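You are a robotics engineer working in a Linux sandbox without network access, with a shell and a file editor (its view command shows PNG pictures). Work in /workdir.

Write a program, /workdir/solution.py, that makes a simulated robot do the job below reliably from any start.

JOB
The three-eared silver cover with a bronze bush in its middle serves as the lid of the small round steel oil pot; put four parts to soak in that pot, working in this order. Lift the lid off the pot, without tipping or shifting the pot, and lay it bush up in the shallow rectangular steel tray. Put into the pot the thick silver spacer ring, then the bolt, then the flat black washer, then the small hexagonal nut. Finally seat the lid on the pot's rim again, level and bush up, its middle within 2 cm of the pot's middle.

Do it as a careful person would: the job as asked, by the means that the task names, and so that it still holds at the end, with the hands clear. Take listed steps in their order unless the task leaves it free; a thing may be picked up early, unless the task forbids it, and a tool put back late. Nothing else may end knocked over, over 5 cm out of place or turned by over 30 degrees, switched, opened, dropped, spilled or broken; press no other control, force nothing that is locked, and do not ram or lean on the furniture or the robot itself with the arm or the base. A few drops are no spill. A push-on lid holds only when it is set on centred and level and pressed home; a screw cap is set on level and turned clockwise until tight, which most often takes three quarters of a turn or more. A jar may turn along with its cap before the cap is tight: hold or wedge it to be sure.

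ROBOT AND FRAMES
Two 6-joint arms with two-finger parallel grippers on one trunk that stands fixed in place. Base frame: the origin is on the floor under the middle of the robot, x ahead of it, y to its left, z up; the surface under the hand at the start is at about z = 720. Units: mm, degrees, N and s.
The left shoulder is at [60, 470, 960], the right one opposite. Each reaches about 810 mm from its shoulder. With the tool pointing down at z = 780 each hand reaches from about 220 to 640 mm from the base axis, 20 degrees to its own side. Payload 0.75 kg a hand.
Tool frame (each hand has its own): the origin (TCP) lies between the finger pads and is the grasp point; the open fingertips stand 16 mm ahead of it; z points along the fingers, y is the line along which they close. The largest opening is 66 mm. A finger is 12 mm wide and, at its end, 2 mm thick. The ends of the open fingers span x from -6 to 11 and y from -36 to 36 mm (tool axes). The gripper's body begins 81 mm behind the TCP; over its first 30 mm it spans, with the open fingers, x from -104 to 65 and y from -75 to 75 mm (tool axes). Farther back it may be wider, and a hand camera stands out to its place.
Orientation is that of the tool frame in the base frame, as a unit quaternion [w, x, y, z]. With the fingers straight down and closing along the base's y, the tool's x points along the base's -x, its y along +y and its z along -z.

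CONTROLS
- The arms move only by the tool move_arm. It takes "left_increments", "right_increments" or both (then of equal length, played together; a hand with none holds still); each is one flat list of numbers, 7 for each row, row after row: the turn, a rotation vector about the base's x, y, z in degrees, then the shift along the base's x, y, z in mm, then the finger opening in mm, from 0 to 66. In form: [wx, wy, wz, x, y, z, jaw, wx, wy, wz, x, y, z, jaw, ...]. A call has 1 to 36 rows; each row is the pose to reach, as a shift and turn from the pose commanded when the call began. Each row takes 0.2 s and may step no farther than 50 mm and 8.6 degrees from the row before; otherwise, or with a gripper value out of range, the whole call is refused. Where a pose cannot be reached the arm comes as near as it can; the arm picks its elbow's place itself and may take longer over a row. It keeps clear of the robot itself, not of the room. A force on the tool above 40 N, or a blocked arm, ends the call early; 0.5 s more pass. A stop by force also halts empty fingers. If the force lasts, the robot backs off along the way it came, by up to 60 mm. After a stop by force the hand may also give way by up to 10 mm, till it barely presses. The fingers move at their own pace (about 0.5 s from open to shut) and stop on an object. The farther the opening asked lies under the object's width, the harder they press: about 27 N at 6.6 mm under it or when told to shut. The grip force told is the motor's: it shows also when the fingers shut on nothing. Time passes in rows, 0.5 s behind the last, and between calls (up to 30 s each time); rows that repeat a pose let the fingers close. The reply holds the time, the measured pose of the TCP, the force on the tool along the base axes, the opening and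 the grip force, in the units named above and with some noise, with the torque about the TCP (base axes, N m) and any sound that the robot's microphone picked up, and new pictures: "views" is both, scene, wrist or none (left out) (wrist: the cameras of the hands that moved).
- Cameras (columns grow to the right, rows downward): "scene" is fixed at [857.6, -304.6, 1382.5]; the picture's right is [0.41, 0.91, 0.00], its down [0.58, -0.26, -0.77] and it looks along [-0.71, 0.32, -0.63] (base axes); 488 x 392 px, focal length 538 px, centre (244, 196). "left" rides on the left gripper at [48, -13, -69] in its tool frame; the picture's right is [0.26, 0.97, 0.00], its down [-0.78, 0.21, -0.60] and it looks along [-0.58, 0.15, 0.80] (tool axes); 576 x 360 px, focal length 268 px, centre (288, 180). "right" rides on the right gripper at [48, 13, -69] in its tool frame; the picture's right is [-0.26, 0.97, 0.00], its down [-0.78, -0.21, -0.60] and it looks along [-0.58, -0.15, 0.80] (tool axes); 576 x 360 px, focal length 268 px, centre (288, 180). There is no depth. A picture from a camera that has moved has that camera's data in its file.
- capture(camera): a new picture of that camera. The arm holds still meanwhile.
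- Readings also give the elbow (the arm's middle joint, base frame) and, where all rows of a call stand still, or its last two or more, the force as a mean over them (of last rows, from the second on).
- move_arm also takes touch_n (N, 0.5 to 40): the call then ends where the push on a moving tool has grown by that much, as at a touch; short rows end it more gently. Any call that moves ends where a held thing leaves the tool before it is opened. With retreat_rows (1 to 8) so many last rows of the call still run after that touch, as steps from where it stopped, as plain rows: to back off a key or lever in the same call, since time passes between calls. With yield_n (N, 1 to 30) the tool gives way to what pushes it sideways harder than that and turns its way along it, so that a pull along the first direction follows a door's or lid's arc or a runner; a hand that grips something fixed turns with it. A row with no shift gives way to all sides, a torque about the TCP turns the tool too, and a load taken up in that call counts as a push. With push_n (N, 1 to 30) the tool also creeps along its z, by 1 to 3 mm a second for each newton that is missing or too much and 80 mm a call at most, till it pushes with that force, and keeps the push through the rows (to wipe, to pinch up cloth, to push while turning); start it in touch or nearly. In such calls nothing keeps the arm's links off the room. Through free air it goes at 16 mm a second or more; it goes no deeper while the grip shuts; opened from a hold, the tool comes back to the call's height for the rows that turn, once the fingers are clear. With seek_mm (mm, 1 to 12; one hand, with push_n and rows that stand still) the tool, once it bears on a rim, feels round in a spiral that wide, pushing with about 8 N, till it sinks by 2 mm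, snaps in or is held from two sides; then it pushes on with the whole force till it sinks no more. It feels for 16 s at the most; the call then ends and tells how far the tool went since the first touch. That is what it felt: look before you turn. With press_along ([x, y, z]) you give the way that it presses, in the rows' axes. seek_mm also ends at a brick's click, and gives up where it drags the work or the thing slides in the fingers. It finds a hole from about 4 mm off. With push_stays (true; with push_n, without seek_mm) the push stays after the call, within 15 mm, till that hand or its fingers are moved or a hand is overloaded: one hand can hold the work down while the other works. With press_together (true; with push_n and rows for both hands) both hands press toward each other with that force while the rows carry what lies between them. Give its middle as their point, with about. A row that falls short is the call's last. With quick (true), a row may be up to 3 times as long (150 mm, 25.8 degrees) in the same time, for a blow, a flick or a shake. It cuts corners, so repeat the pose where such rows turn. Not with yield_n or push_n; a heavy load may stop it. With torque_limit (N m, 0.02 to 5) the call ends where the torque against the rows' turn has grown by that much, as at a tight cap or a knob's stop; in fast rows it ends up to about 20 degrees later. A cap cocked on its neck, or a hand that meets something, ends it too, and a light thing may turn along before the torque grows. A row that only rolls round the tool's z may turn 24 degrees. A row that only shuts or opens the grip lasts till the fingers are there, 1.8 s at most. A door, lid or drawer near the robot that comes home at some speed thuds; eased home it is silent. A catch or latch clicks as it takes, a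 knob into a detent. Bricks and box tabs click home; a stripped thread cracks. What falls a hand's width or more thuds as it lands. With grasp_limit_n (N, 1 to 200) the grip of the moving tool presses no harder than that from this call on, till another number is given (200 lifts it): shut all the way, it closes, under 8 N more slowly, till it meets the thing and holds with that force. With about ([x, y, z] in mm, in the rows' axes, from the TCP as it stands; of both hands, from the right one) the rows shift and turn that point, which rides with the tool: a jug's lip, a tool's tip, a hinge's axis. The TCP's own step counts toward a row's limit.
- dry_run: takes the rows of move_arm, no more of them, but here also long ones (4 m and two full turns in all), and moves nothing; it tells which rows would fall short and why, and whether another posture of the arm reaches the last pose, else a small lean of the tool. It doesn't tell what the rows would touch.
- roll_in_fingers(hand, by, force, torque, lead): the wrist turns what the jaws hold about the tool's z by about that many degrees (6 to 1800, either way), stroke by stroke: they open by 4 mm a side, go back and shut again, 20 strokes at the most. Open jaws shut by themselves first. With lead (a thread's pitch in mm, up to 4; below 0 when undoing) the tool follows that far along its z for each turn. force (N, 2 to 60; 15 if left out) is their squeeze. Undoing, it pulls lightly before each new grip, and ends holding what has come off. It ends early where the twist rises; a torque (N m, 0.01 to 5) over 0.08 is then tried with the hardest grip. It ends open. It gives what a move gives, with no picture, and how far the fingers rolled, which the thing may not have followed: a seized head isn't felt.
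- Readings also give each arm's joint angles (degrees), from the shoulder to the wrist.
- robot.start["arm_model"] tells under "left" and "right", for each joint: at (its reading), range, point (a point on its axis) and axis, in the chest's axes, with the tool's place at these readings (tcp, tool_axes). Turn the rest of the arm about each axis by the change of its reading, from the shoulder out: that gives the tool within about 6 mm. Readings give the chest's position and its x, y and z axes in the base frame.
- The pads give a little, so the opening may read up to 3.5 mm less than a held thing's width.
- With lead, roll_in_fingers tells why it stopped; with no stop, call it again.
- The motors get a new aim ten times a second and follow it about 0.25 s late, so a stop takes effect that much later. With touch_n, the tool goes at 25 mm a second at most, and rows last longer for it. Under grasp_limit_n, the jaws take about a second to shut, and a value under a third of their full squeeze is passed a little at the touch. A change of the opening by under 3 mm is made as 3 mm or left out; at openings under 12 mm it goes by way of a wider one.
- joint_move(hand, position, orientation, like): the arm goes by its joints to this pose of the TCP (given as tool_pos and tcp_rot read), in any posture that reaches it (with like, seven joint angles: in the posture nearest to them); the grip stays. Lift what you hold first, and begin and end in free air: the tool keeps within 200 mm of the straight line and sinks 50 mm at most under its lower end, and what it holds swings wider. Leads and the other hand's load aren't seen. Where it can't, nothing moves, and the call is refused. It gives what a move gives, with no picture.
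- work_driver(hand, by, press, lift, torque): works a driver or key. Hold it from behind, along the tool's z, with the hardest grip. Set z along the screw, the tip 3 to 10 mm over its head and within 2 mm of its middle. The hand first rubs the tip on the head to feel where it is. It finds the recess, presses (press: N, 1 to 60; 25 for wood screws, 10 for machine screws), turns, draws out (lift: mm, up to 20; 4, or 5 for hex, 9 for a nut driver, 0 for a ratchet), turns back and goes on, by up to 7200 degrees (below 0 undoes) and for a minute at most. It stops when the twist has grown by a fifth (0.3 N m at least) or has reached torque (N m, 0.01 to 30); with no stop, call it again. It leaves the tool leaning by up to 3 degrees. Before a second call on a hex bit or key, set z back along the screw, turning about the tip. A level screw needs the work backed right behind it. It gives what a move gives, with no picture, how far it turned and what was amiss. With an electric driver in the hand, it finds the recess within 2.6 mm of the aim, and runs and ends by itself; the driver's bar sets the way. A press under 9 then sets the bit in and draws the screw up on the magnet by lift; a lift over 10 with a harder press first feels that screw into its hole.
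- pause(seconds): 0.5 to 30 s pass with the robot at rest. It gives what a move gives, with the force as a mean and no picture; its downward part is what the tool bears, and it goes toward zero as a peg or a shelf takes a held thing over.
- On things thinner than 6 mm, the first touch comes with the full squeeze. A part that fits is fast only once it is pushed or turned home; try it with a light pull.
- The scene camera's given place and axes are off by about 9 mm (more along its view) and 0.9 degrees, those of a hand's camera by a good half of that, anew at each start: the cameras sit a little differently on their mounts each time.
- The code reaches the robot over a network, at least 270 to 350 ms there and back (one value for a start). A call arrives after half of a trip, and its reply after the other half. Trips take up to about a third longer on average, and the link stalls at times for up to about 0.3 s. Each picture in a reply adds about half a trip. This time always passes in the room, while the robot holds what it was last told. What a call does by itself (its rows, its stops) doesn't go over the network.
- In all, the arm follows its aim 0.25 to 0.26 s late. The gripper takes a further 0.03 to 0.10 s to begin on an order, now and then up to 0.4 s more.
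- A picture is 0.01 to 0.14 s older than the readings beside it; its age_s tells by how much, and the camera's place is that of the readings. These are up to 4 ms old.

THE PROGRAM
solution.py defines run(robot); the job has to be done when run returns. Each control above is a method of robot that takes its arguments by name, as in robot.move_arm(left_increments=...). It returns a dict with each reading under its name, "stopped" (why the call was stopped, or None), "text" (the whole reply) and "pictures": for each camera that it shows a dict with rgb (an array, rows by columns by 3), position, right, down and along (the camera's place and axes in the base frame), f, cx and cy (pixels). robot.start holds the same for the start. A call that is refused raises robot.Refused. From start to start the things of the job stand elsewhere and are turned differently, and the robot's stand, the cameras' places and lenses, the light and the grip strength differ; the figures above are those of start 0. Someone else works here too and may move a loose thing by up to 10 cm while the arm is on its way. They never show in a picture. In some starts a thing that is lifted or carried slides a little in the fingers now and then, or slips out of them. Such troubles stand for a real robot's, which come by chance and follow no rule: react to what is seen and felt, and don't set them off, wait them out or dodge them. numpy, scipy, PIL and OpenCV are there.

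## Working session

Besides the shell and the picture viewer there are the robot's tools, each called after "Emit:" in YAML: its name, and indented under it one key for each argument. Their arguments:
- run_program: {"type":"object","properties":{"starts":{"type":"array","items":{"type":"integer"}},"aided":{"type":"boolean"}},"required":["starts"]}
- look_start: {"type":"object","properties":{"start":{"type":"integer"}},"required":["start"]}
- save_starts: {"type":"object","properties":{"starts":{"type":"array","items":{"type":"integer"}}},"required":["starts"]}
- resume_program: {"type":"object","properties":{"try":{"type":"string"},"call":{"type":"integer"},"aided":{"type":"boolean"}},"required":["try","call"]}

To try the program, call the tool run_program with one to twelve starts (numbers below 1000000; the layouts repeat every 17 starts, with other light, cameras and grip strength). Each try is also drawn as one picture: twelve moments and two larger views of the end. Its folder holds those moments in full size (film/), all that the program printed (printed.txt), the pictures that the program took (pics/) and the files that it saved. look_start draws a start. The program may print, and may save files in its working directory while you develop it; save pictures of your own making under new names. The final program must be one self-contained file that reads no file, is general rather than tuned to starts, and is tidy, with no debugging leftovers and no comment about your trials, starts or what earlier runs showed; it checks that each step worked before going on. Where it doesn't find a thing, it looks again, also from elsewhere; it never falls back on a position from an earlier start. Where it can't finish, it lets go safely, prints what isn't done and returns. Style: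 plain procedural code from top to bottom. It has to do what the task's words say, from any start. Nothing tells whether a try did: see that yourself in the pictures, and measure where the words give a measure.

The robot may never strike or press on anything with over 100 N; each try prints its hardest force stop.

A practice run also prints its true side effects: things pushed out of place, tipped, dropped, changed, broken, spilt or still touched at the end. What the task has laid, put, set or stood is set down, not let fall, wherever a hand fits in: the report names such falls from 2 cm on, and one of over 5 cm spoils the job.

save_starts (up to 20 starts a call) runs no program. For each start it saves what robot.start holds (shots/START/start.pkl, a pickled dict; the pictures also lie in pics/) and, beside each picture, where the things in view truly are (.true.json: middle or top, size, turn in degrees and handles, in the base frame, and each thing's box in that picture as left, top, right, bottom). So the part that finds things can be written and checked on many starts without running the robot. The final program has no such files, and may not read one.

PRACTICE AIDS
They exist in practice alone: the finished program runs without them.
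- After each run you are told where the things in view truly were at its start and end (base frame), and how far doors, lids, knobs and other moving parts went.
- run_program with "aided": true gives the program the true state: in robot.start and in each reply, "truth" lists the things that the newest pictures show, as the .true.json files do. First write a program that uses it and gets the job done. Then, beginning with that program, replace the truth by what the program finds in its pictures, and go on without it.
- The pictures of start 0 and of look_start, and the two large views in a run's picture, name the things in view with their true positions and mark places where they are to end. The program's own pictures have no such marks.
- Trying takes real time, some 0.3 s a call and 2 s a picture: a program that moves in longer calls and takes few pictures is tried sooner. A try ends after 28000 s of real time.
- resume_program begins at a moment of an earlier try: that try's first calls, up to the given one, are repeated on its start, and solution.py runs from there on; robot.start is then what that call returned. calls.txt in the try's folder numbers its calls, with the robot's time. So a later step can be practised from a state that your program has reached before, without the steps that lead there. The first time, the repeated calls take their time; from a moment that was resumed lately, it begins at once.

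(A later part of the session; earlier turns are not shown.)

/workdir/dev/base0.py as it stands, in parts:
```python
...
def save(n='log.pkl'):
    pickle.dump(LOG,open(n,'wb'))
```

View /workdir/dev/pot027_0.png

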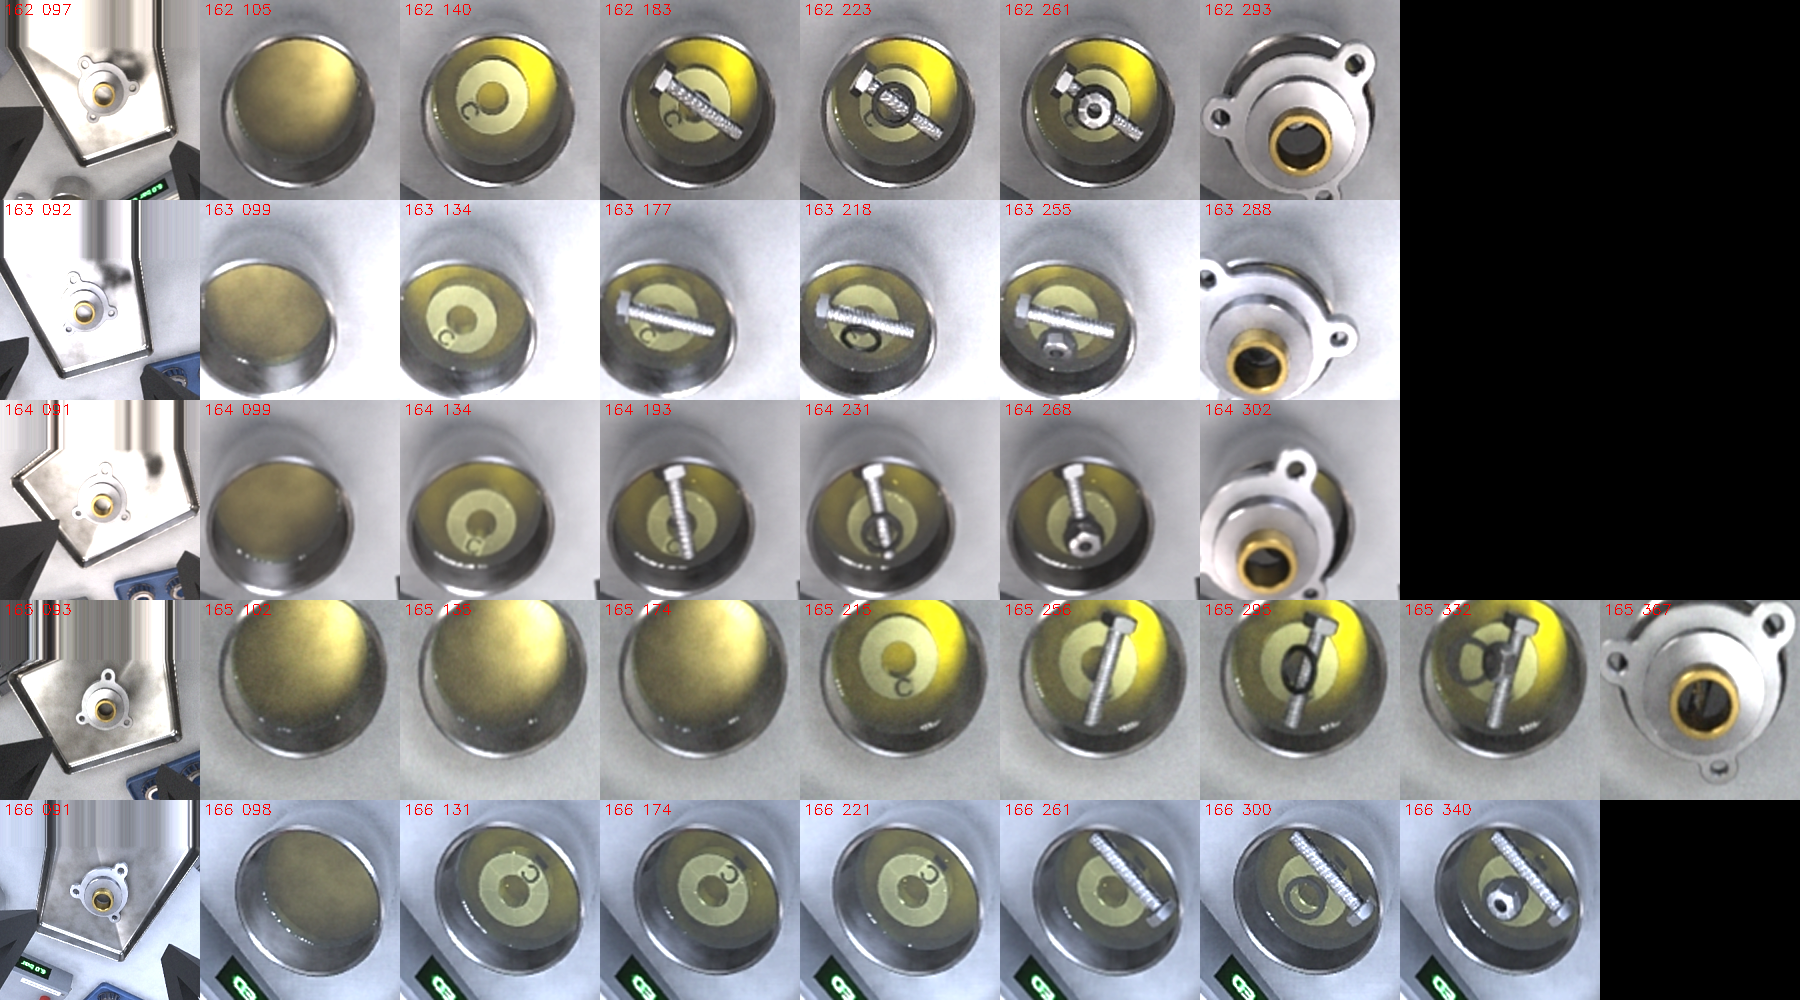

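View /workdir/dev/pot027_1.png

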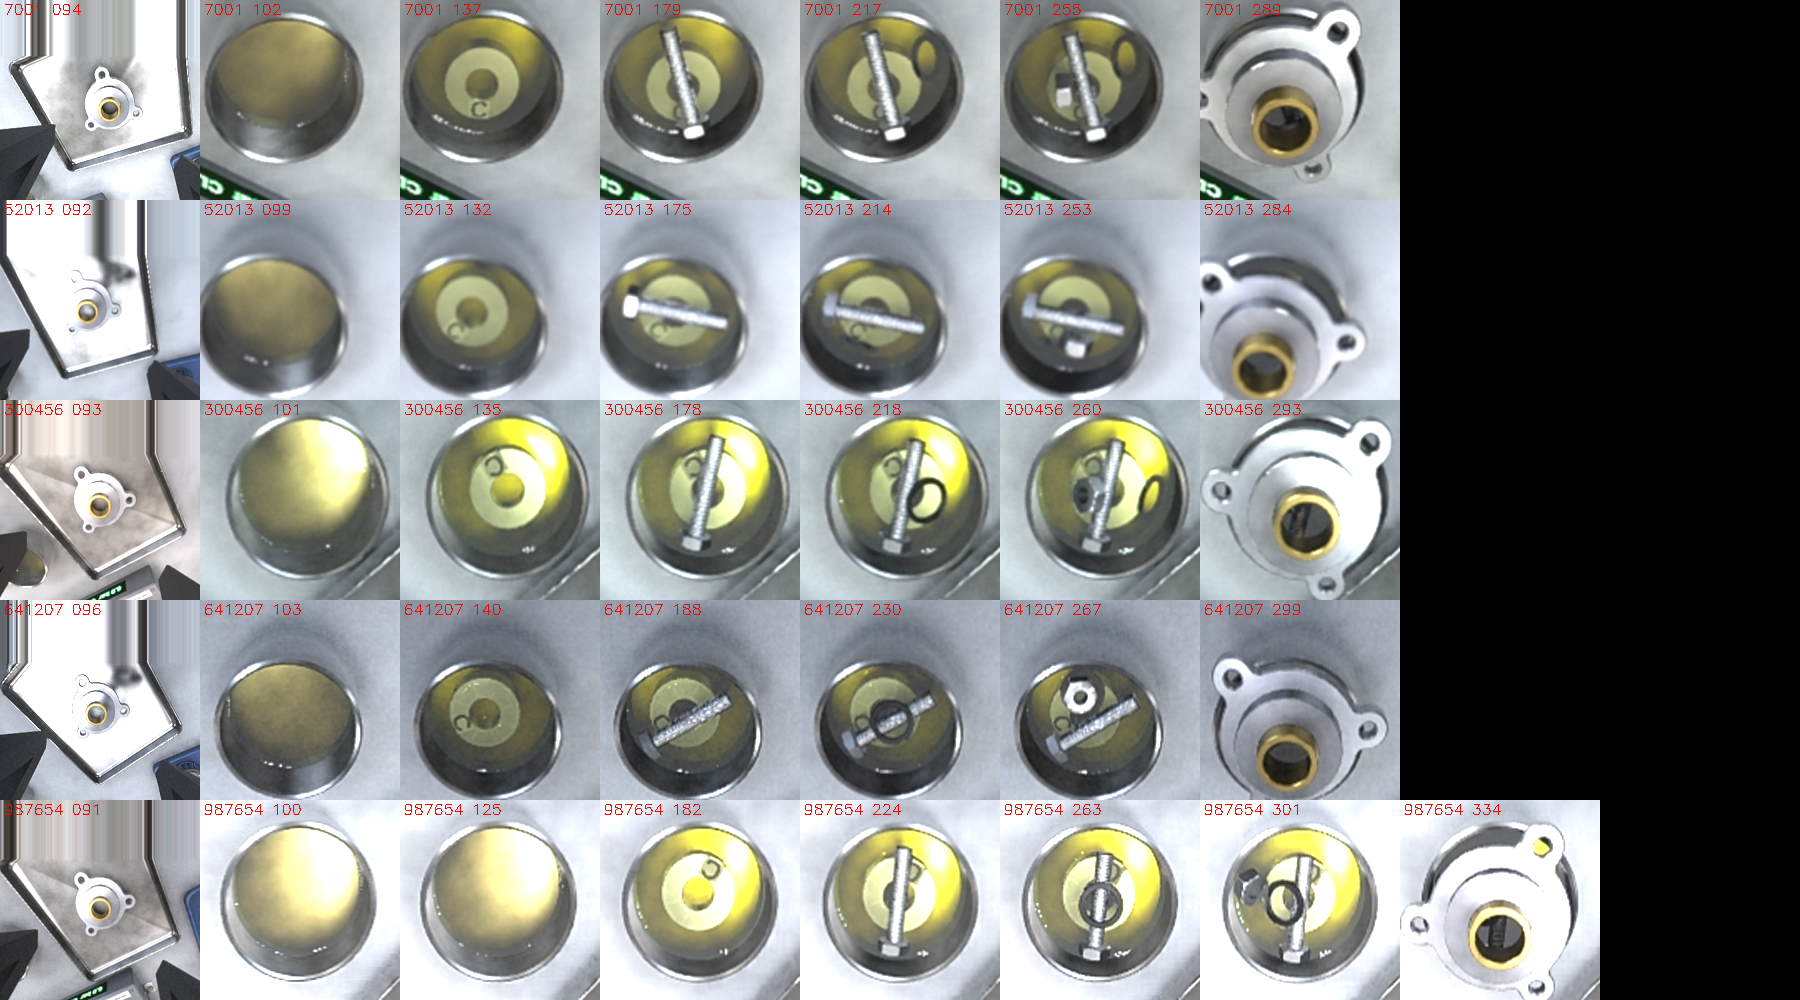

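```bash
cd /workdir && python3 - <<'EOF'
import numpy as np, cv2
from PIL import Image
sets=[(165,['112_right','121_right','161_right','199_right']),(166,['147_right','156_right','201_right','248_right']),(987654,['110_right','130_right','140_right','146_right']),(52013,['177_left','216_left','214_left','255_left'])]
import glob
rows=[]
for s,ns in sets:
    r=[]
    for n in ns:
        fs=glob.glob(f'runs/027_start{s}/pics/{n[:3]}_*.png')
        im=np.array(Image.open(fs[0]).convert('RGB')) if fs else np.zeros((360,576,3),np.uint8)
        im=cv2.resize(im,(480,300),interpolation=cv2.INTER_AREA); cv2.putText(im,f'{s} {n}',(3,14),0,0.5,(255,255,0),1); r.append(im)
    rows.append(np.hstack(r))
Image.fromarray(np.vstack(rows)).save('dev/retry027.png')
EOF
t(){ awk -v a=$2 -v b=$3 'NR>=a&&NR<=b{printf "%s:%.1f%s ", $1, $2-p, substr($4,1,1)} {p=$2}' runs/027_start$1/calls.txt; echo; echo; }; t 165 84 175; t 166 118 215; t 987654 82 150; cat dev/build.sh; ls dev | head -80
```

```text
84:5.0m 85:2.2m 86:0.4c 87:2.4m 88:0.3c 89:2.2m 90:1.4m 91:1.4m 92:1.1m 93:1.6m 94:1.8m 95:5.3m 96:0.3c 97:2.0m 98:4.4m 99:4.3m 100:1.4m 101:1.5m 102:1.4m 103:1.6m 104:1.0m 105:1.9m 106:2.8m 107:5.3m 108:0.3c 109:3.4m 110:0.4c 111:4.0m 112:0.3c 113:3.5m 114:0.3c 115:4.8m 116:0.3c 117:2.1d 118:0.4d 119:5.0m 120:2.3m 121:0.3c 122:2.6m 123:0.3c 124:2.2m 125:1.5m 126:1.4m 127:1.0m 128:1.7m 129:1.8m 130:5.0m 131:0.4c 132:2.0m 133:4.2m 134:4.2m 135:1.5m 136:1.4m 137:1.4m 138:1.7m 139:1.0m 140:2.4m 141:2.9m 142:5.2m 143:0.3c 144:3.5m 145:0.3c 146:4.0m 147:0.4c 148:3.4m 149:0.3c 150:4.8m 151:0.3c 152:2.0d 153:0.4d 154:5.0m 155:2.2m 156:0.4c 157:2.4m 158:0.3c 159:2.2m 160:1.4m 161:1.5m 162:1.0m 163:1.6m 164:1.9m 165:5.0m 166:0.3c 167:2.9m 168:1.5m 169:1.5m 170:1.4m 171:1.4m 172:1.5m 173:1.4m 174:1.4m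 175:1.4m 

118:2.6m 119:0.4c 120:2.2m 121:1.4m 122:1.4m 123:1.0m 124:1.6m 125:1.9m 126:6.2m 127:0.3c 128:3.0m 129:1.6m 130:1.7m 131:1.8m 132:5.6m 133:4.6m 134:1.5m 135:1.4m 136:1.6m 137:1.0m 138:2.5m 139:2.8m 140:5.9m 141:5.0m 142:0.3c 143:4.7m 144:0.3c 145:4.6m 146:3.9m 147:0.3c 148:3.4m 149:0.3c 150:4.8m 151:0.3c 152:6.6d 153:0.3d 154:6.5m 155:2.2m 156:0.3c 157:2.9m 158:0.3c 159:2.2m 160:1.4m 161:1.4m 162:1.5m 163:1.0m 164:1.6m 165:1.8m 166:6.5m 167:0.3c 168:3.0m 169:1.4m 170:1.5m 171:1.4m 172:1.4m 173:1.7m 174:1.8m 175:5.6m 176:4.6m 177:1.5m 178:1.4m 179:1.7m 180:1.0m 181:2.0m 182:2.9m 183:5.8m 184:5.1m 185:0.3c 186:4.6m 187:0.3c 188:4.7m 189:3.8m 190:0.3c 191:3.4m 192:0.3c 193:4.8m 194:0.3c 195:6.9d 196:0.3d 197:6.7m 198:2.2m 199:0.3c 200:2.7m 201:0.3c 202:2.2m 203:1.4m 204:1.5m 205:1.0m 206:1.6m 207:1.8m 208:6.3m 209:0.3c 210:3.0m 211:1.4m 212:1.4m 213:1.5m 214:1.4m 215:1.4m 

82:4.4m 83:2.3m 84:0.3c 85:2.5m 86:0.3c 87:2.3m 88:1.5m 89:1.5m 90:1.1m 91:1.6m 92:2.0m 93:2.5m 94:2.1m 95:1.0m 96:2.0m 97:2.8m 98:4.4m 99:0.3c 100:3.5m 101:0.4c 102:3.7m 103:0.3c 104:3.5m 105:0.4c 106:4.9m 107:0.4c 108:1.6d 109:0.4d 110:4.8m 111:2.3m 112:0.4c 113:1.5m 114:1.4m 115:2.9m 116:3.1m 117:0.3c 118:4.3m 119:0.4c 120:6.5m 121:0.4c 122:1.9d 123:0.4d 124:5.6m 125:2.4m 126:0.4c 127:2.5m 128:0.3c 129:2.3m 130:1.5m 131:1.5m 132:1.1m 133:1.6m 134:1.9m 135:6.5m 136:0.4c 137:2.5m 138:1.5m 139:1.5m 140:1.4m 141:1.5m 142:1.5m 143:1.5m 144:1.5m 145:1.2m 146:1.9m 147:2.9m 148:3.9m 149:0.3c 150:3.5m 

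cd /workdir; cat dev/p[0-9]_*.py > solution.py; [ "$1" = final ] || cat dev/hook.py >> solution.py; python3 -c "import ast;ast.parse(open('solution.py').read())"
audit.py
ba.py
ba2.py
ba3.py
base0.py
boltcases.pkl
brief.sh
build.sh
drop.py
e1.py
e2.py
e3.py
e4.py
edge.py
exp_fric.py
exp_track.py
fg.py
hook.py
lag.py
lib.py
old_p1_v1.txt
p1_arm.py
p2_cal.py
p3_see.py
p4_plan.py
p5_job.py
pick.py
planck.py
plat.py
pot026_0.png
pot026_1.png
pot026_2.png
pot026_n.png
pot027_0.png
pot027_1.png
potcheck.py
potcheck2.py
potcheck3.py
retry026.png
retry027.png
rim.py
show.py
stale.py
sv.py
t10.py
t11.py
t12.py
t13.py
t14.py
t2.py
t20.py
t21.py
t22.py
t23.py
t24.py
t25.py
t26.py
t3.py
t30.py
t31.py
t32.py
t33.py
t34.py
t35.py
t36.py
t37.py
t38.py
t39.py
t4.py
t40.py
t41.py
t42.py
t5.py
t6.py
t7.py
t8.py
t9.py
t_cal.py
```

View /workdir/dev/retry027.png

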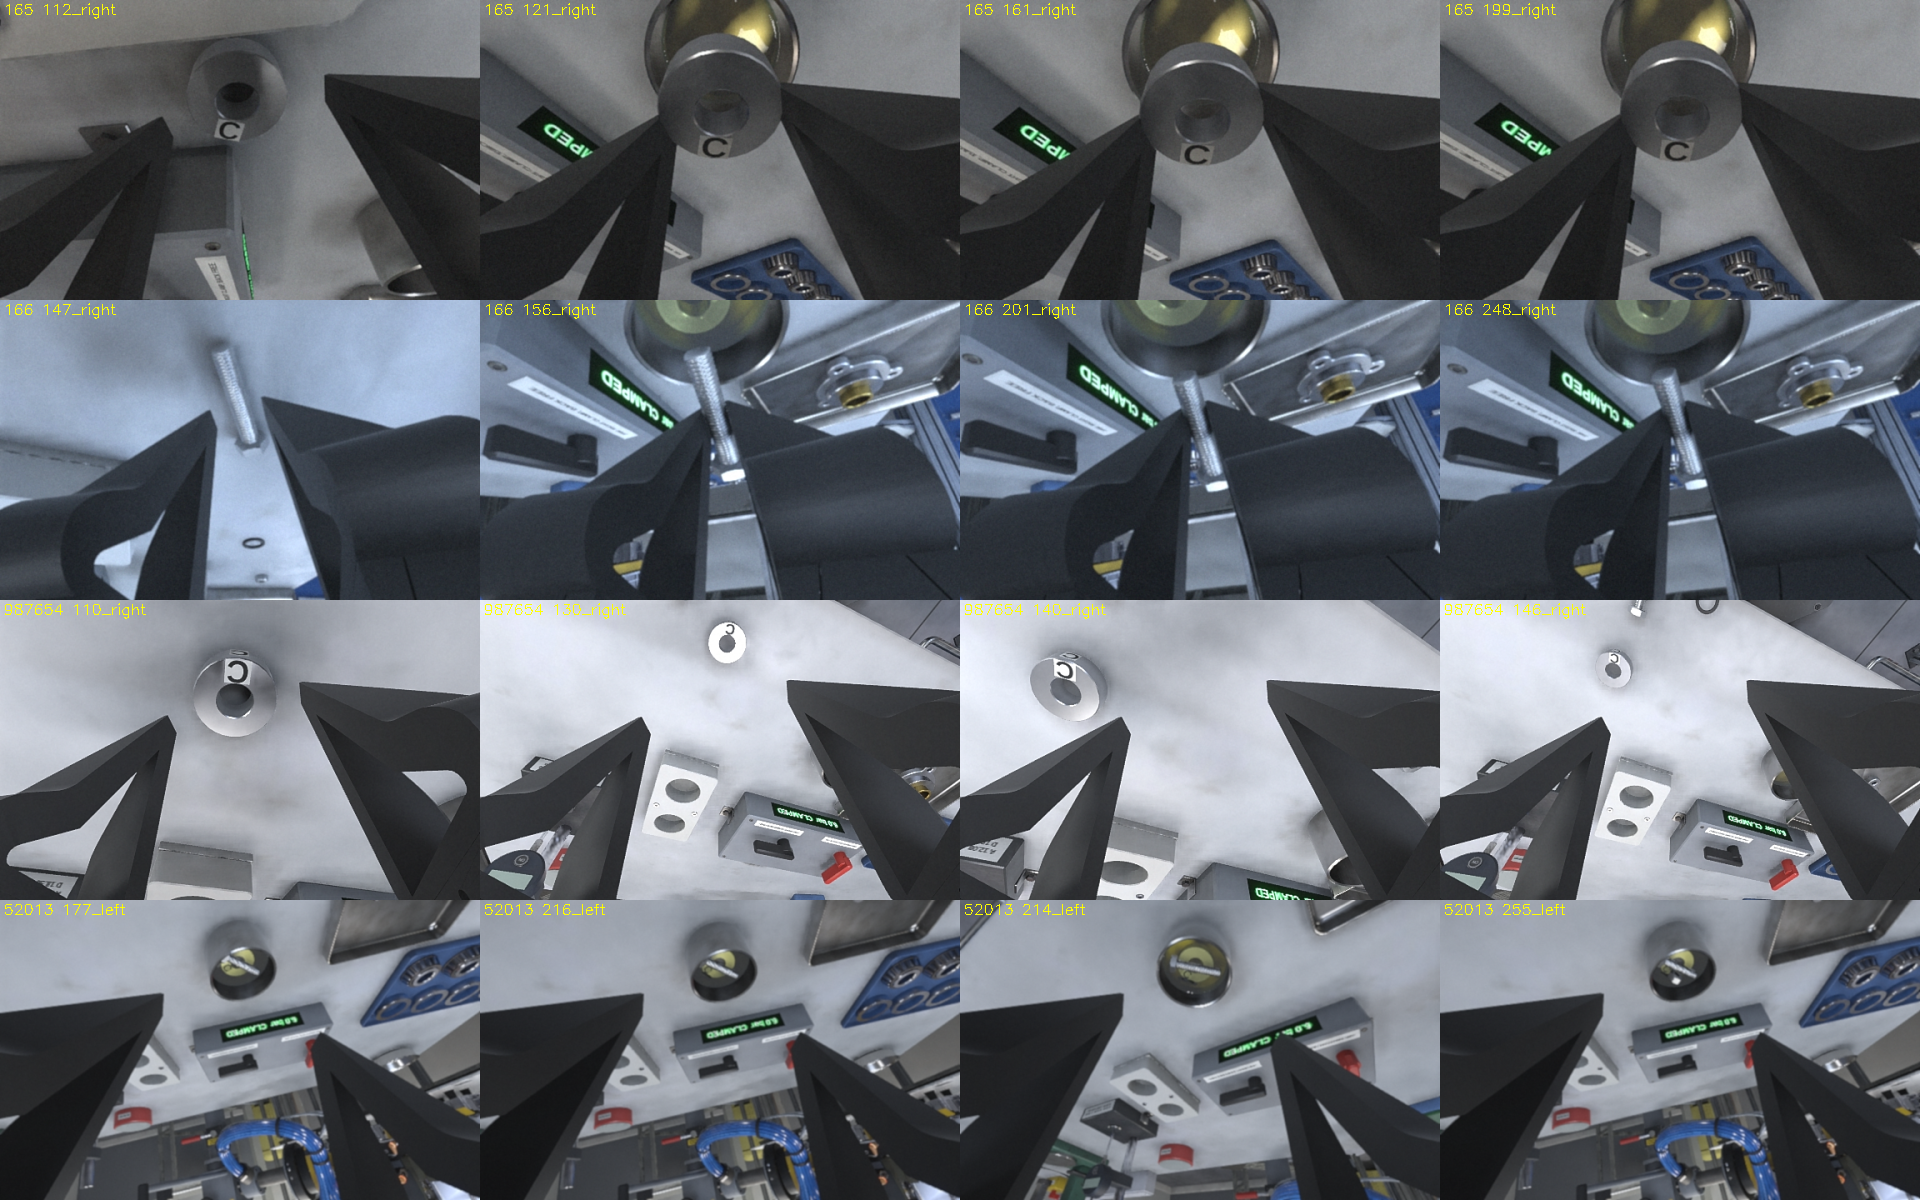

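```bash
cd /workdir; cat dev/hook.py; cat dev/lib.py; cat dev/audit.py; bash dev/build.sh
```

```text
# ---- development only
import pickle, traceback, functools
np.set_printoptions(precision=1, suppress=True, linewidth=200)
_out = open('trace.txt', 'w')
_T = {}
_N = {'lid':'bearing end cover','pot':'assembly oil pot','tray':'steel drip tray','spacer':'steel spacer','bolt':'bolt','washer':'black steel washer','nut':'nut'}
_calls = [0]
def _log(*a): print('%3d %5.1f' % (_calls[0], state.reply['time_s']), *a, file=_out, flush=True)
def _fmt(x):
    if isinstance(x, SimpleNamespace) and hasattr(x, 'score'): return '%s%s y%.0f s%.2f' % (x.name, x.place, x.yaw, x.score)
    if isinstance(x, SimpleNamespace): return 'view'
    if isinstance(x, list): return '[%d]' % len(x)
    if isinstance(x, float): return '%.1f' % x
    if callable(x): return ''
    return str(x)
def _trace(name, after=False):
    if name not in globals(): return
    f = globals()[name]
    def g(*a, **k):
        r = f(*a, **k)
        extra = ''
        if after:
            h = a[0]; extra = 'miss %s w %.1f F %s' % ((pose_now(h) - state.aim[h])[:3], state.reply[h + '_gripper_width'], np.round(state.reply[h + '_force']))
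        _log(name, *map(_fmt, a), '->', _fmt(r), extra)
        return r
    globals()[name] = g
for _n in ('lower', 'feel_down', 'rise', 'set_jaw', 'carry'): _trace(_n, True)
for _n in ('find', 'at_best_height', 'close_in', 'take', 'seat_in_pot', 'allowed', 'seek', 'soak', 'lay_lid', 'lower_lid', 'still_there', 'set_down', 'put_back', 'lower_into_pot', 'gained'): _trace(_n)
_look = look
def look(hand):
    v = _look(hand); v.tag = traceback.extract_stack()[-2].name; v.truth = dict(_T); v.call = _calls[0]
    if v.tag != 'survey': _log('look', hand, v.tag, 'view', len(state.views) - 1)
    return v
_run = run
def run(robot):
    def note(r):
        for t in r.get('truth', []):
            if 'centre' in t:
                o = _T.get(t['name'])
                if o and t['name'] in _N.values() and (np.abs(np.subtract(o['centre'], t['centre'])).max() > 1.5 or abs(o['tilt'] - t['tilt']) > 1.5):
                    d = min(np.linalg.norm(np.subtract(r.get(h + '_tool_pos', state.reply[h + '_tool_pos']), o['centre'])) for h in HANDS)
                    held = min(np.linalg.norm(np.subtract(r.get(h + '_tool_pos', state.reply[h + '_tool_pos']), t['centre'])) for h in HANDS) < 45
                    _log('   truth' if held else '   MOVED', t['name'], t['centre'], 'yaw', t['yaw'], 'tilt', t['tilt'], '' if held else 'from %s, hand %.0f away' % (o['centre'], d))
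                _T[t['name']] = t
    class R:
        start = robot.start
        Refused = robot.Refused
        def __getattr__(s, n):
            def g(**k):
                r = getattr(robot, n)(**k); _calls[0] += 1; note(r)
                if r.get('stopped') or 'as far as the arm' in r['text']: _log('STOP', r.get('stopped') or [l for l in r['text'].split('\n') if 'as far as' in l])
                for line in r['text'].split('\n'):
                    if 'sound' in line or 'heard' in line: _log('SOUND', line)
                if n == 'dry_run' and 'would fall short' in r['text']: _log('DRY', r['text'][:300])
                return r
            return g
    note(robot.start)
    try:
        _run(R())
    except Exception:
        print(traceback.format_exc()[-900:])
    finally:
        for v in state.views: v.shade = v.open = None
        pickle.dump(dict(start=robot.start, views=state.views, truth=_T, errors=state.errors, bench=state.bench,
                         things=getattr(state, 'things', None), clutter=getattr(state, 'clutter', None)), open('log.pkl', 'wb'))
import os
os.environ['OMP_NUM_THREADS']=os.environ['OPENBLAS_NUM_THREADS']='1'
import glob,pickle,sys,time,os
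import numpy as np
np.set_printoptions(precision=2,suppress=True,linewidth=170)
exec(''.join(open(f).read() for f in sorted(glob.glob('/workdir/dev/p[0-9]_*.py'))))
def load(path,cal=False):
    D=pickle.load(open(path,'rb'))
    begin(SimpleNamespace(start=D['start'])); state.views=D['views']
    if cal:
        state.errors=D['errors'] if 'errors' in D else pickle.load(open(path+'.cal','rb')); state.calibrated=True
    for v in state.views: v.shade=shades(v.rgb); place_camera(v)
    return D
def logs(pat='runs/00[4-6]_start*/log.pkl'):
    return sorted(glob.glob('/workdir/'+pat),key=lambda s:int(s.split('start')[1].split('/')[0]))
def ringpos(v,P,rad,kind):
    s=.25; a=np.arange(-32,32,s)
    t,seen=from_above(v,v.rgb,P[0]+a,P[1]+a,P[2]); t=t.astype(np.float32)
    if seen[60:-60,60:-60].min()==0: return None
    f=-t.mean(2) if kind=='dark' else (t[...,0]+t[...,1])/2-t[...,2]
    b=np.arange(-18,18.01,s); rr=np.hypot(*np.meshgrid(b,b))
    T=((rr>rad[0])&(rr<rad[1])).astype(np.float32)
    m=cv2.matchTemplate(f,T,cv2.TM_CCOEFF_NORMED); i,j=np.unravel_index(m.argmax(),m.shape)
    return P+[a[i]+18,a[j]+18,0] if m.max()>.6 else None
def tri(views,P,rad,kind):
    A=np.zeros((3,3));b=np.zeros(3);c=0
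    for v in views:
        W=ringpos(v,P,rad,kind)
        if W is None: continue
        d=W-v.place;d/=np.linalg.norm(d)
        if d[2]>-.75: continue
        M=np.eye(3)-np.outer(d,d);A+=M;b+=M@v.place;c+=1
    return np.linalg.solve(A,b)-P if c>2 else None
def offset(D):
    V=[v for v in state.views if v.tag=='survey'][:20]; T=getattr(V[-1],'truth',D['truth'])
    o=[tri(V,np.r_[T['black steel washer']['centre'][:2],722.5],(9.3,12.5),'dark'),tri(V,np.r_[T['bronze bush']['centre'][:2],801.],(10,14),'gold')]
    return np.mean([a for a in o if a is not None],0)
def fusedrgb(V,xs,ys,z):
    S=0;W=1e-9
    for v in V:
        t,seen=from_above(v,v.rgb,xs,ys,z)
        d2=(xs[:,None]-v.place[0])**2+(ys[None]-v.place[1])**2+(v.place[2]-z)**2
        w=(seen*((v.place[2]-z)/d2*250)**2)[...,None]
        S=S+t/np.median(v.rgb[v.open>0],0)*w;W=W+w
    return (S/W*130).clip(0,255).astype(np.uint8)

NAMES={'lid':'bearing end cover','pot':'assembly oil pot','tray':'steel drip tray','spacer':'steel spacer','bolt':'bolt','washer':'black steel washer','nut':'nut'}
def pmap(job,items):
    from multiprocessing import Pool
    cv2.setNumThreads(1)
    with Pool(2) as p:
        for s in p.imap(job,items): print(s,flush=True)
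def plots(grid,w=300,h=240,out='/workdir/m.png'):
    # grid: rows of (title, [(xs,ys,bgr),...])
    rows=[]
    for row in grid:
        ims=[]
        for title,sets in row:
            im=np.full((h,w,3),255,np.uint8)
            X=np.concatenate([np.ravel(s[0]) for s in sets]);Y=np.concatenate([np.ravel(s[1]) for s in sets])
            x0,x1,y0,y1=X.min(),X.max()+1e-9,Y.min(),Y.max()+1e-9
            P=lambda x,y:(int(10+(x-x0)/(x1-x0)*(w-20)),int(h-10-(y-y0)/(y1-y0)*(h-34)))
            cv2.line(im,P(x0,0),P(x1,0),(200,200,200));cv2.line(im,P(0,y0),P(0,y1),(200,200,200))
            for xs,ys,c in sets:
                for x,y in zip(xs,ys): cv2.circle(im,P(x,y),2,c,-1)
            cv2.putText(im,'%s x%.1f..%.1f y%.2f..%.2f'%(title,x0,x1,y0,y1),(3,14),0,.42,(0,0,0),1)
            cv2.rectangle(im,(0,0),(w-1,h-1),(0,0,0));ims.append(im)
        rows.append(np.hstack(ims))
    cv2.imwrite(out,np.vstack(rows))
def joint_lag(hand,q,read,cmd):
    tip,rot,_,_=forward(hand,q)
    rt=read[0]+read[1]@TIP; ct=cmd[0]+cmd[1]@TIP
    a,ok=inverse(hand,[tip,tip+ct-rt],[rot,cmd[1]@read[1].T@rot])
    return a[1]-a[0], np.linalg.norm(tip-rt)
import sys,re,glob,pickle,numpy as np
N={'lid':'bearing end cover','pot':'assembly oil pot','tray':'steel drip tray','spacer':'steel spacer','bolt':'bolt','washer':'black steel washer','nut':'nut'}
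for d in sorted(glob.glob('/workdir/runs/%s_start*'%sys.argv[1]),key=lambda s:int(s.split('start')[1])):
    D=pickle.load(open(d+'/log.pkl','rb')); T=D['truth']; L=open(d+'/trace.txt').read().split('\n')
    pot=np.array(T[N['pot']]['centre']); lid=np.array(T[N['lid']]['centre'])
    s='%-5s lid off %.0f dz %.0f tilt %d |'%(d.split('start')[1],np.hypot(*(lid-pot)[:2]),lid[2]-pot[2]-35,T[N['lid']]['tilt'])
    for n in ('spacer','bolt','washer','nut'):
        c=np.array(T[N[n]]['centre']); zs=[];rel=None
        for l in L:
            m=re.search(r'(truth|MOVED) %s \[[-\d.]+, [-\d.]+, ([\d.]+)\]'%N[n],l)
            if m: zs.append(float(m[2]))
            if 'lower_into_pot' in l and ' %s '%n in l and 'True' in l: rel=zs[-1]
        s+=' %s r%.0f z%.0f fall %s |'%(n[0],np.hypot(*(c-pot)[:2]),c[2],'%.0f'%(rel-c[2]) if rel else '-')
    print(s,'slips',sum('left the tool' in l for l in L),'t',L[-2][4:10])
    for l in L:
        if re.search(r'STOP|SOUND|close_in.*None|(take|still_there|set_down|seek|lower_into_pot) .*-> False',l): print('     ',l[:135])
        m=re.search(r'MOVED (.*?) \[(.*?)\].*from \[(.*?)\], hand (\d+)',l)
        if m:
            a,b=eval(m[2]),eval(m[3])
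            if np.hypot(a[0]-pot[0],a[1]-pot[1])>37 or m[1] in (N['lid'],N['pot']): print('     ',l[:135])
```

Emit:
run_program:
  starts: [165,166,987654,152]
  aided: true

```text
start 165: the program ran to its end; ended at 563 s after 257 calls; force stops 0; side effects: none; picture: runs/028_start165/film.png
truly, at the start (base frame, mm): bearing end cover middle [400.0, -50.0, 780.0], turned -90.0 degrees; steel drip tray top [320.0, 248.0, 723.0], turned 173.0 degrees; steel spacer middle [529.0, -179.0, 728.0], turned 159.0 degrees; assembly oil pot middle [400.0, -50.0, 745.0], turned -90.0 degrees; bolt middle [283.0, -133.0, 729.0], turned -47.0 degrees; black steel washer middle [255.0, -244.0, 721.0], turned -4.0 degrees; nut middle [334.0, -131.0, 724.0], turned -124.0 degrees; bronze bush middle [400.0, -50.0, 791.0], slid to 0.0 (shut 0.0, open 11.0); red air valve middle [596.0, 70.0, 794.0], turned to 90.0 degrees (shut 0.0, open 90.0); steel drip tray middle [320.0, 248.0, 732.0], turned 173.0 degrees; black clamp lever middle [580.0, -71.0, 794.0], turned to 0.0 degrees (shut 0.0, open 90.0); taper roller bearing middle [510.0, 270.0, 735.0], turned 0.0 degrees; gauge power key middle [628.0, -430.0, 855.0], slid to -0.0 (shut 0.0, open 2.0); gauge lifting lever middle [645.0, -474.0, 858.0], turned to -0.0 degrees (shut 0.0, open 60.0); taper roller bearing middle [510.0, 350.0, 735.0], turned -30.0 degrees; gauge plunger middle [640.0, -430.0, 801.0], slid to -0.0 (shut 0.0, open 37.0)
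truly, at the end (base frame, mm): bearing end cover middle [402.0, -49.0, 780.0], turned -102.0 degrees; steel drip tray top [320.0, 248.0, 723.0], turned 173.0 degrees; assembly oil pot middle [401.0, -50.0, 745.0], turned -90.0 degrees; bolt middle [400.0, -46.0, 747.0], turned 19.0 degrees; nut middle [398.0, -58.0, 748.0], turned -149.0 degrees; steel drip tray middle [320.0, 248.0, 732.0], turned 173.0 degrees; taper roller bearing middle [510.0, 350.0, 735.0], turned -30.0 degrees; taper roller bearing middle [510.0, 270.0, 735.0], turned 0.0 degrees; taper roller bearing middle [510.0, 430.0, 735.0], turned -60.0 degrees; gauge power key middle [628.0, -430.0, 855.0], slid to -0.0 (shut 0.0, open 2.0); bronze bush middle [402.0, -49.0, 791.0], slid to 0.0 (shut 0.0, open 11.0); blue parts tray middle [560.0, 390.0, 729.0], turned -90.0 degrees; taper roller bearing middle [510.0, 510.0, 735.0], turned -90.0 degrees; gauge lifting lever middle [645.0, -474.0, 858.0], turned to -0.0 degrees (shut 0.0, open 60.0); bearing outer ring middle [605.0, 348.0, 732.0], turned -90.0 degrees; gauge plunger middle [640.0, -430.0, 801.0], slid to -0.0 (shut 0.0, open 37.0)
truly, parts that move: bronze bush slides from 0 (shut) to 11 (open) mm: 0 at the start, 0 to 0 on the way, 0 at the end; red air valve turns from 0 (shut) to 90 (open) degrees: 90 at the start, 90 to 90 on the way, 90 at the end; black clamp lever turns from 0 (shut) to 90 (open) degrees: 0 at the start, 0 to 0 on the way, 0 at the end; gauge power key slides from 0 (shut) to 2 (open) mm: -0 at the start, -0 to -0 on the way, -0 at the end; gauge lifting lever turns from 0 (shut) to 60 (open) degrees: -0 at the start, -0 to -0 on the way, -0 at the end; gauge plunger slides from 0 (shut) to 37 (open) mm: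 -0 at the start, -0 to -0 on the way, -0 at the end; bolts drawer slides from 0 (shut) to 360 (open) mm: 0 at the start, 0 to 0 on the way, 0 at the end; plugs drawer slides from 0 (shut) to 360 (open) mm: 0 at the start, 0 to 0 on the way, 0 at the end
The four parts are in the pot and the lid is back on it.

start 166: the program ran to its end; ended at 537 s after 246 calls; force stops 0; side effects: none; picture: runs/028_start166/film.png
truly, at the start (base frame, mm): bearing end cover middle [529.0, 34.0, 780.0], turned -135.0 degrees; steel drip tray top [558.0, 227.0, 723.0], turned 55.0 degrees; steel spacer middle [407.0, -95.0, 728.0], turned -144.0 degrees; assembly oil pot middle [529.0, 34.0, 745.0], turned -135.0 degrees; bolt middle [342.0, -153.0, 729.0], turned -102.0 degrees; black steel washer middle [411.0, 15.0, 721.0], turned -48.0 degrees; nut middle [450.0, 129.0, 724.0], turned -82.0 degrees; gauge power key middle [423.0, -324.0, 855.0], slid to -0.0 (shut 0.0, open 2.0); gauge lifting lever middle [404.0, -367.0, 858.0], turned to -0.0 degrees (shut 0.0, open 60.0); gauge plunger middle [431.0, -332.0, 801.0], slid to -0.0 (shut 0.0, open 37.0); bronze bush middle [529.0, 34.0, 791.0], slid to 0.0 (shut 0.0, open 11.0); black clamp lever middle [643.0, -36.0, 794.0], turned to 0.0 degrees (shut 0.0, open 90.0); steel drip tray middle [558.0, 227.0, 732.0], turned 55.0 degrees
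truly, at the end (base frame, mm): bearing end cover middle [533.0, 31.0, 780.0], turned -135.0 degrees; steel drip tray top [558.0, 227.0, 723.0], turned 55.0 degrees; assembly oil pot middle [528.0, 33.0, 745.0], turned -135.0 degrees; bolt middle [523.0, 37.0, 746.0], turned -127.0 degrees; gauge lifting lever middle [404.0, -367.0, 858.0], turned to -0.0 degrees (shut 0.0, open 60.0); gauge power key middle [423.0, -324.0, 855.0], slid to -0.0 (shut 0.0, open 2.0); gauge plunger middle [431.0, -332.0, 801.0], slid to -0.0 (shut 0.0, open 37.0); press ram middle [233.0, -658.0, 926.0], slid to 0.0 (shut 0.0, open 45.0); steel drip tray middle [558.0, 227.0, 732.0], turned 55.0 degrees; bronze bush middle [533.0, 31.0, 791.0], slid to 0.0 (shut 0.0, open 11.0); red degreaser wick tin middle [615.0, -516.0, 744.0], turned -135.0 degrees
truly, parts that move: gauge power key slides from 0 (shut) to 2 (open) mm: -0 at the start, -0 to -0 on the way, -0 at the end; gauge lifting lever turns from 0 (shut) to 60 (open) degrees: -0 at the start, -0 to -0 on the way, -0 at the end; gauge plunger slides from 0 (shut) to 37 (open) mm: -0 at the start, -0 to -0 on the way, -0 at the end; bronze bush slides from 0 (shut) to 11 (open) mm: 0 at the start, 0 to 0 on the way, 0 at the end; black clamp lever turns from 0 (shut) to 90 (open) degrees: 0 at the start, 0 to 0 on the way, 0 at the end; bolts drawer slides from 0 (shut) to 360 (open) mm: 0 at the start, 0 to 0 on the way, 0 at the end; red air valve turns from 0 (shut) to 90 (open) degrees: 90 at the start, 90 to 90 on the way, 90 at the end; plugs drawer slides from 0 (shut) to 360 (open) mm: 0 at the start, 0 to 0 on the way, 0 at the end
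The four parts are in the pot and the lid is back on it.

start 987654: the program ran to its end; ended at 631 s after 286 calls; force stops 0; side effects: none; picture: runs/028_start987654/film.png
truly, at the start (base frame, mm): bearing end cover middle [400.0, -50.0, 780.0], turned -90.0 degrees; steel drip tray top [413.0, 115.0, 723.0], turned 90.0 degrees; steel spacer middle [337.0, -269.0, 728.0], turned -81.0 degrees; assembly oil pot middle [400.0, -50.0, 745.0], turned -90.0 degrees; bolt middle [269.0, -332.0, 729.0], turned 179.0 degrees; black steel washer middle [256.0, -268.0, 721.0], turned -46.0 degrees; nut middle [309.0, -67.0, 724.0], turned -131.0 degrees; bronze bush middle [400.0, -50.0, 791.0], slid to 0.0 (shut 0.0, open 11.0); steel drip tray middle [413.0, 115.0, 732.0], turned 90.0 degrees; black clamp lever middle [580.0, -71.0, 794.0], turned to 0.0 degrees (shut 0.0, open 90.0); red air valve middle [596.0, 70.0, 794.0], turned to 90.0 degrees (shut 0.0, open 90.0); gauge power key middle [628.0, -430.0, 855.0], slid to -0.0 (shut 0.0, open 2.0); gauge lifting lever middle [645.0, -474.0, 858.0], turned to -0.0 degrees (shut 0.0, open 60.0); gauge plunger middle [640.0, -430.0, 801.0], slid to -0.0 (shut 0.0, open 37.0); bearing outer ring middle [605.0, 268.0, 732.0], turned -90.0 degrees
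truly, at the end (base frame, mm): bearing end cover middle [400.0, -48.0, 780.0], turned -82.0 degrees; steel drip tray top [413.0, 115.0, 723.0], turned 89.0 degrees; assembly oil pot middle [400.0, -49.0, 745.0], turned -89.0 degrees; bolt middle [403.0, -45.0, 747.0], turned -152.0 degrees; gauge power key middle [628.0, -430.0, 855.0], slid to -0.0 (shut 0.0, open 2.0); bronze bush middle [400.0, -48.0, 791.0], slid to 0.0 (shut 0.0, open 11.0); steel drip tray middle [413.0, 115.0, 732.0], turned 89.0 degrees; gauge lifting lever middle [645.0, -474.0, 858.0], turned to -0.0 degrees (shut 0.0, open 60.0); gauge plunger middle [640.0, -430.0, 801.0], slid to -0.0 (shut 0.0, open 37.0); black clamp lever middle [580.0, -71.0, 794.0], turned to 0.0 degrees (shut 0.0, open 90.0); red air valve middle [596.0, 70.0, 794.0], turned to 90.0 degrees (shut 0.0, open 90.0)
truly, parts that move: bronze bush slides from 0 (shut) to 11 (open) mm: 0 at the start, 0 to 0 on the way, 0 at the end; black clamp lever turns from 0 (shut) to 90 (open) degrees: 0 at the start, 0 to 0 on the way, 0 at the end; red air valve turns from 0 (shut) to 90 (open) degrees: 90 at the start, 90 to 90 on the way, 90 at the end; gauge power key slides from 0 (shut) to 2 (open) mm: -0 at the start, -0 to -0 on the way, -0 at the end; gauge lifting lever turns from 0 (shut) to 60 (open) degrees: -0 at the start, -0 to -0 on the way, -0 at the end; gauge plunger slides from 0 (shut) to 37 (open) mm: -0 at the start, -0 to -0 on the way, -0 at the end; bolts drawer slides from 0 (shut) to 360 (open) mm: 0 at the start, 0 to 0 on the way, 0 at the end; plugs drawer slides from 0 (shut) to 360 (open) mm: 0 at the start, 0 to 0 on the way, 0 at the end
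The four parts are in the pot and the lid is back on it.

start 152: the program ran to its end; ended at 533 s after 247 calls; force stops 0; side effects: none; picture: runs/028_start152/film.png
truly, at the start (base frame, mm): bearing end cover middle [545.0, -21.0, 780.0], turned -135.0 degrees; steel drip tray top [620.0, 227.0, 723.0], turned -119.0 degrees; steel spacer middle [520.0, -113.0, 728.0], turned -149.0 degrees; assembly oil pot middle [545.0, -21.0, 745.0], turned -135.0 degrees; bolt middle [344.0, -211.0, 729.0], turned -67.0 degrees; black steel washer middle [437.0, -44.0, 721.0], turned -119.0 degrees; nut middle [361.0, 66.0, 724.0], turned -87.0 degrees; gauge power key middle [423.0, -395.0, 855.0], slid to -0.0 (shut 0.0, open 2.0); gauge lifting lever middle [404.0, -438.0, 858.0], turned to -0.0 degrees (shut 0.0, open 60.0); gauge plunger middle [431.0, -403.0, 801.0], slid to -0.0 (shut 0.0, open 37.0); bronze bush middle [545.0, -21.0, 791.0], slid to 0.0 (shut 0.0, open 11.0); black clamp lever middle [643.0, -106.0, 794.0], turned to 0.0 degrees (shut 0.0, open 90.0); steel drip tray middle [620.0, 227.0, 732.0], turned -119.0 degrees; bolts drawer middle [294.0, -181.0, 597.0], slid to 0.0 (shut 0.0, open 360.0)
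truly, at the end (base frame, mm): bearing end cover middle [546.0, -24.0, 780.0], turned -135.0 degrees; steel drip tray top [620.0, 227.0, 723.0], turned -119.0 degrees; assembly oil pot middle [546.0, -22.0, 745.0], turned -134.0 degrees; bolt middle [546.0, -24.0, 748.0], turned -140.0 degrees; black steel washer middle [560.0, -3.0, 751.0], turned -140.0 degrees; gauge power key middle [423.0, -395.0, 855.0], slid to -0.0 (shut 0.0, open 2.0); gauge lifting lever middle [404.0, -438.0, 858.0], turned to -0.0 degrees (shut 0.0, open 60.0); gauge plunger middle [431.0, -403.0, 801.0], slid to -0.0 (shut 0.0, open 37.0); press ram middle [233.0, -728.0, 926.0], slid to 0.0 (shut 0.0, open 45.0); steel drip tray middle [620.0, 227.0, 732.0], turned -119.0 degrees; bolts drawer middle [294.0, -181.0, 597.0], slid to 0.0 (shut 0.0, open 360.0); bronze bush middle [546.0, -24.0, 791.0], slid to 0.0 (shut 0.0, open 11.0); black clamp lever middle [643.0, -106.0, 794.0], turned to 0.0 degrees (shut 0.0, open 90.0)
truly, parts that move: gauge power key slides from 0 (shut) to 2 (open) mm: -0 at the start, -0 to -0 on the way, -0 at the end; gauge lifting lever turns from 0 (shut) to 60 (open) degrees: -0 at the start, -0 to -0 on the way, -0 at the end; gauge plunger slides from 0 (shut) to 37 (open) mm: -0 at the start, -0 to -0 on the way, -0 at the end; bronze bush slides from 0 (shut) to 11 (open) mm: 0 at the start, 0 to 0 on the way, 0 at the end; black clamp lever turns from 0 (shut) to 90 (open) degrees: 0 at the start, 0 to 0 on the way, 0 at the end; bolts drawer slides from 0 (shut) to 360 (open) mm: 0 at the start, 0 to 0 on the way, 0 at the end; press ram slides from 0 (shut) to 45 (open) mm: 0 at the start, 0 to 0 on the way, 0 at the end; red air valve turns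 from 0 (shut) to 90 (open) degrees: 90 at the start, 90 to 90 on the way, 90 at the end
The four parts are in the pot and the lid is back on it.
```

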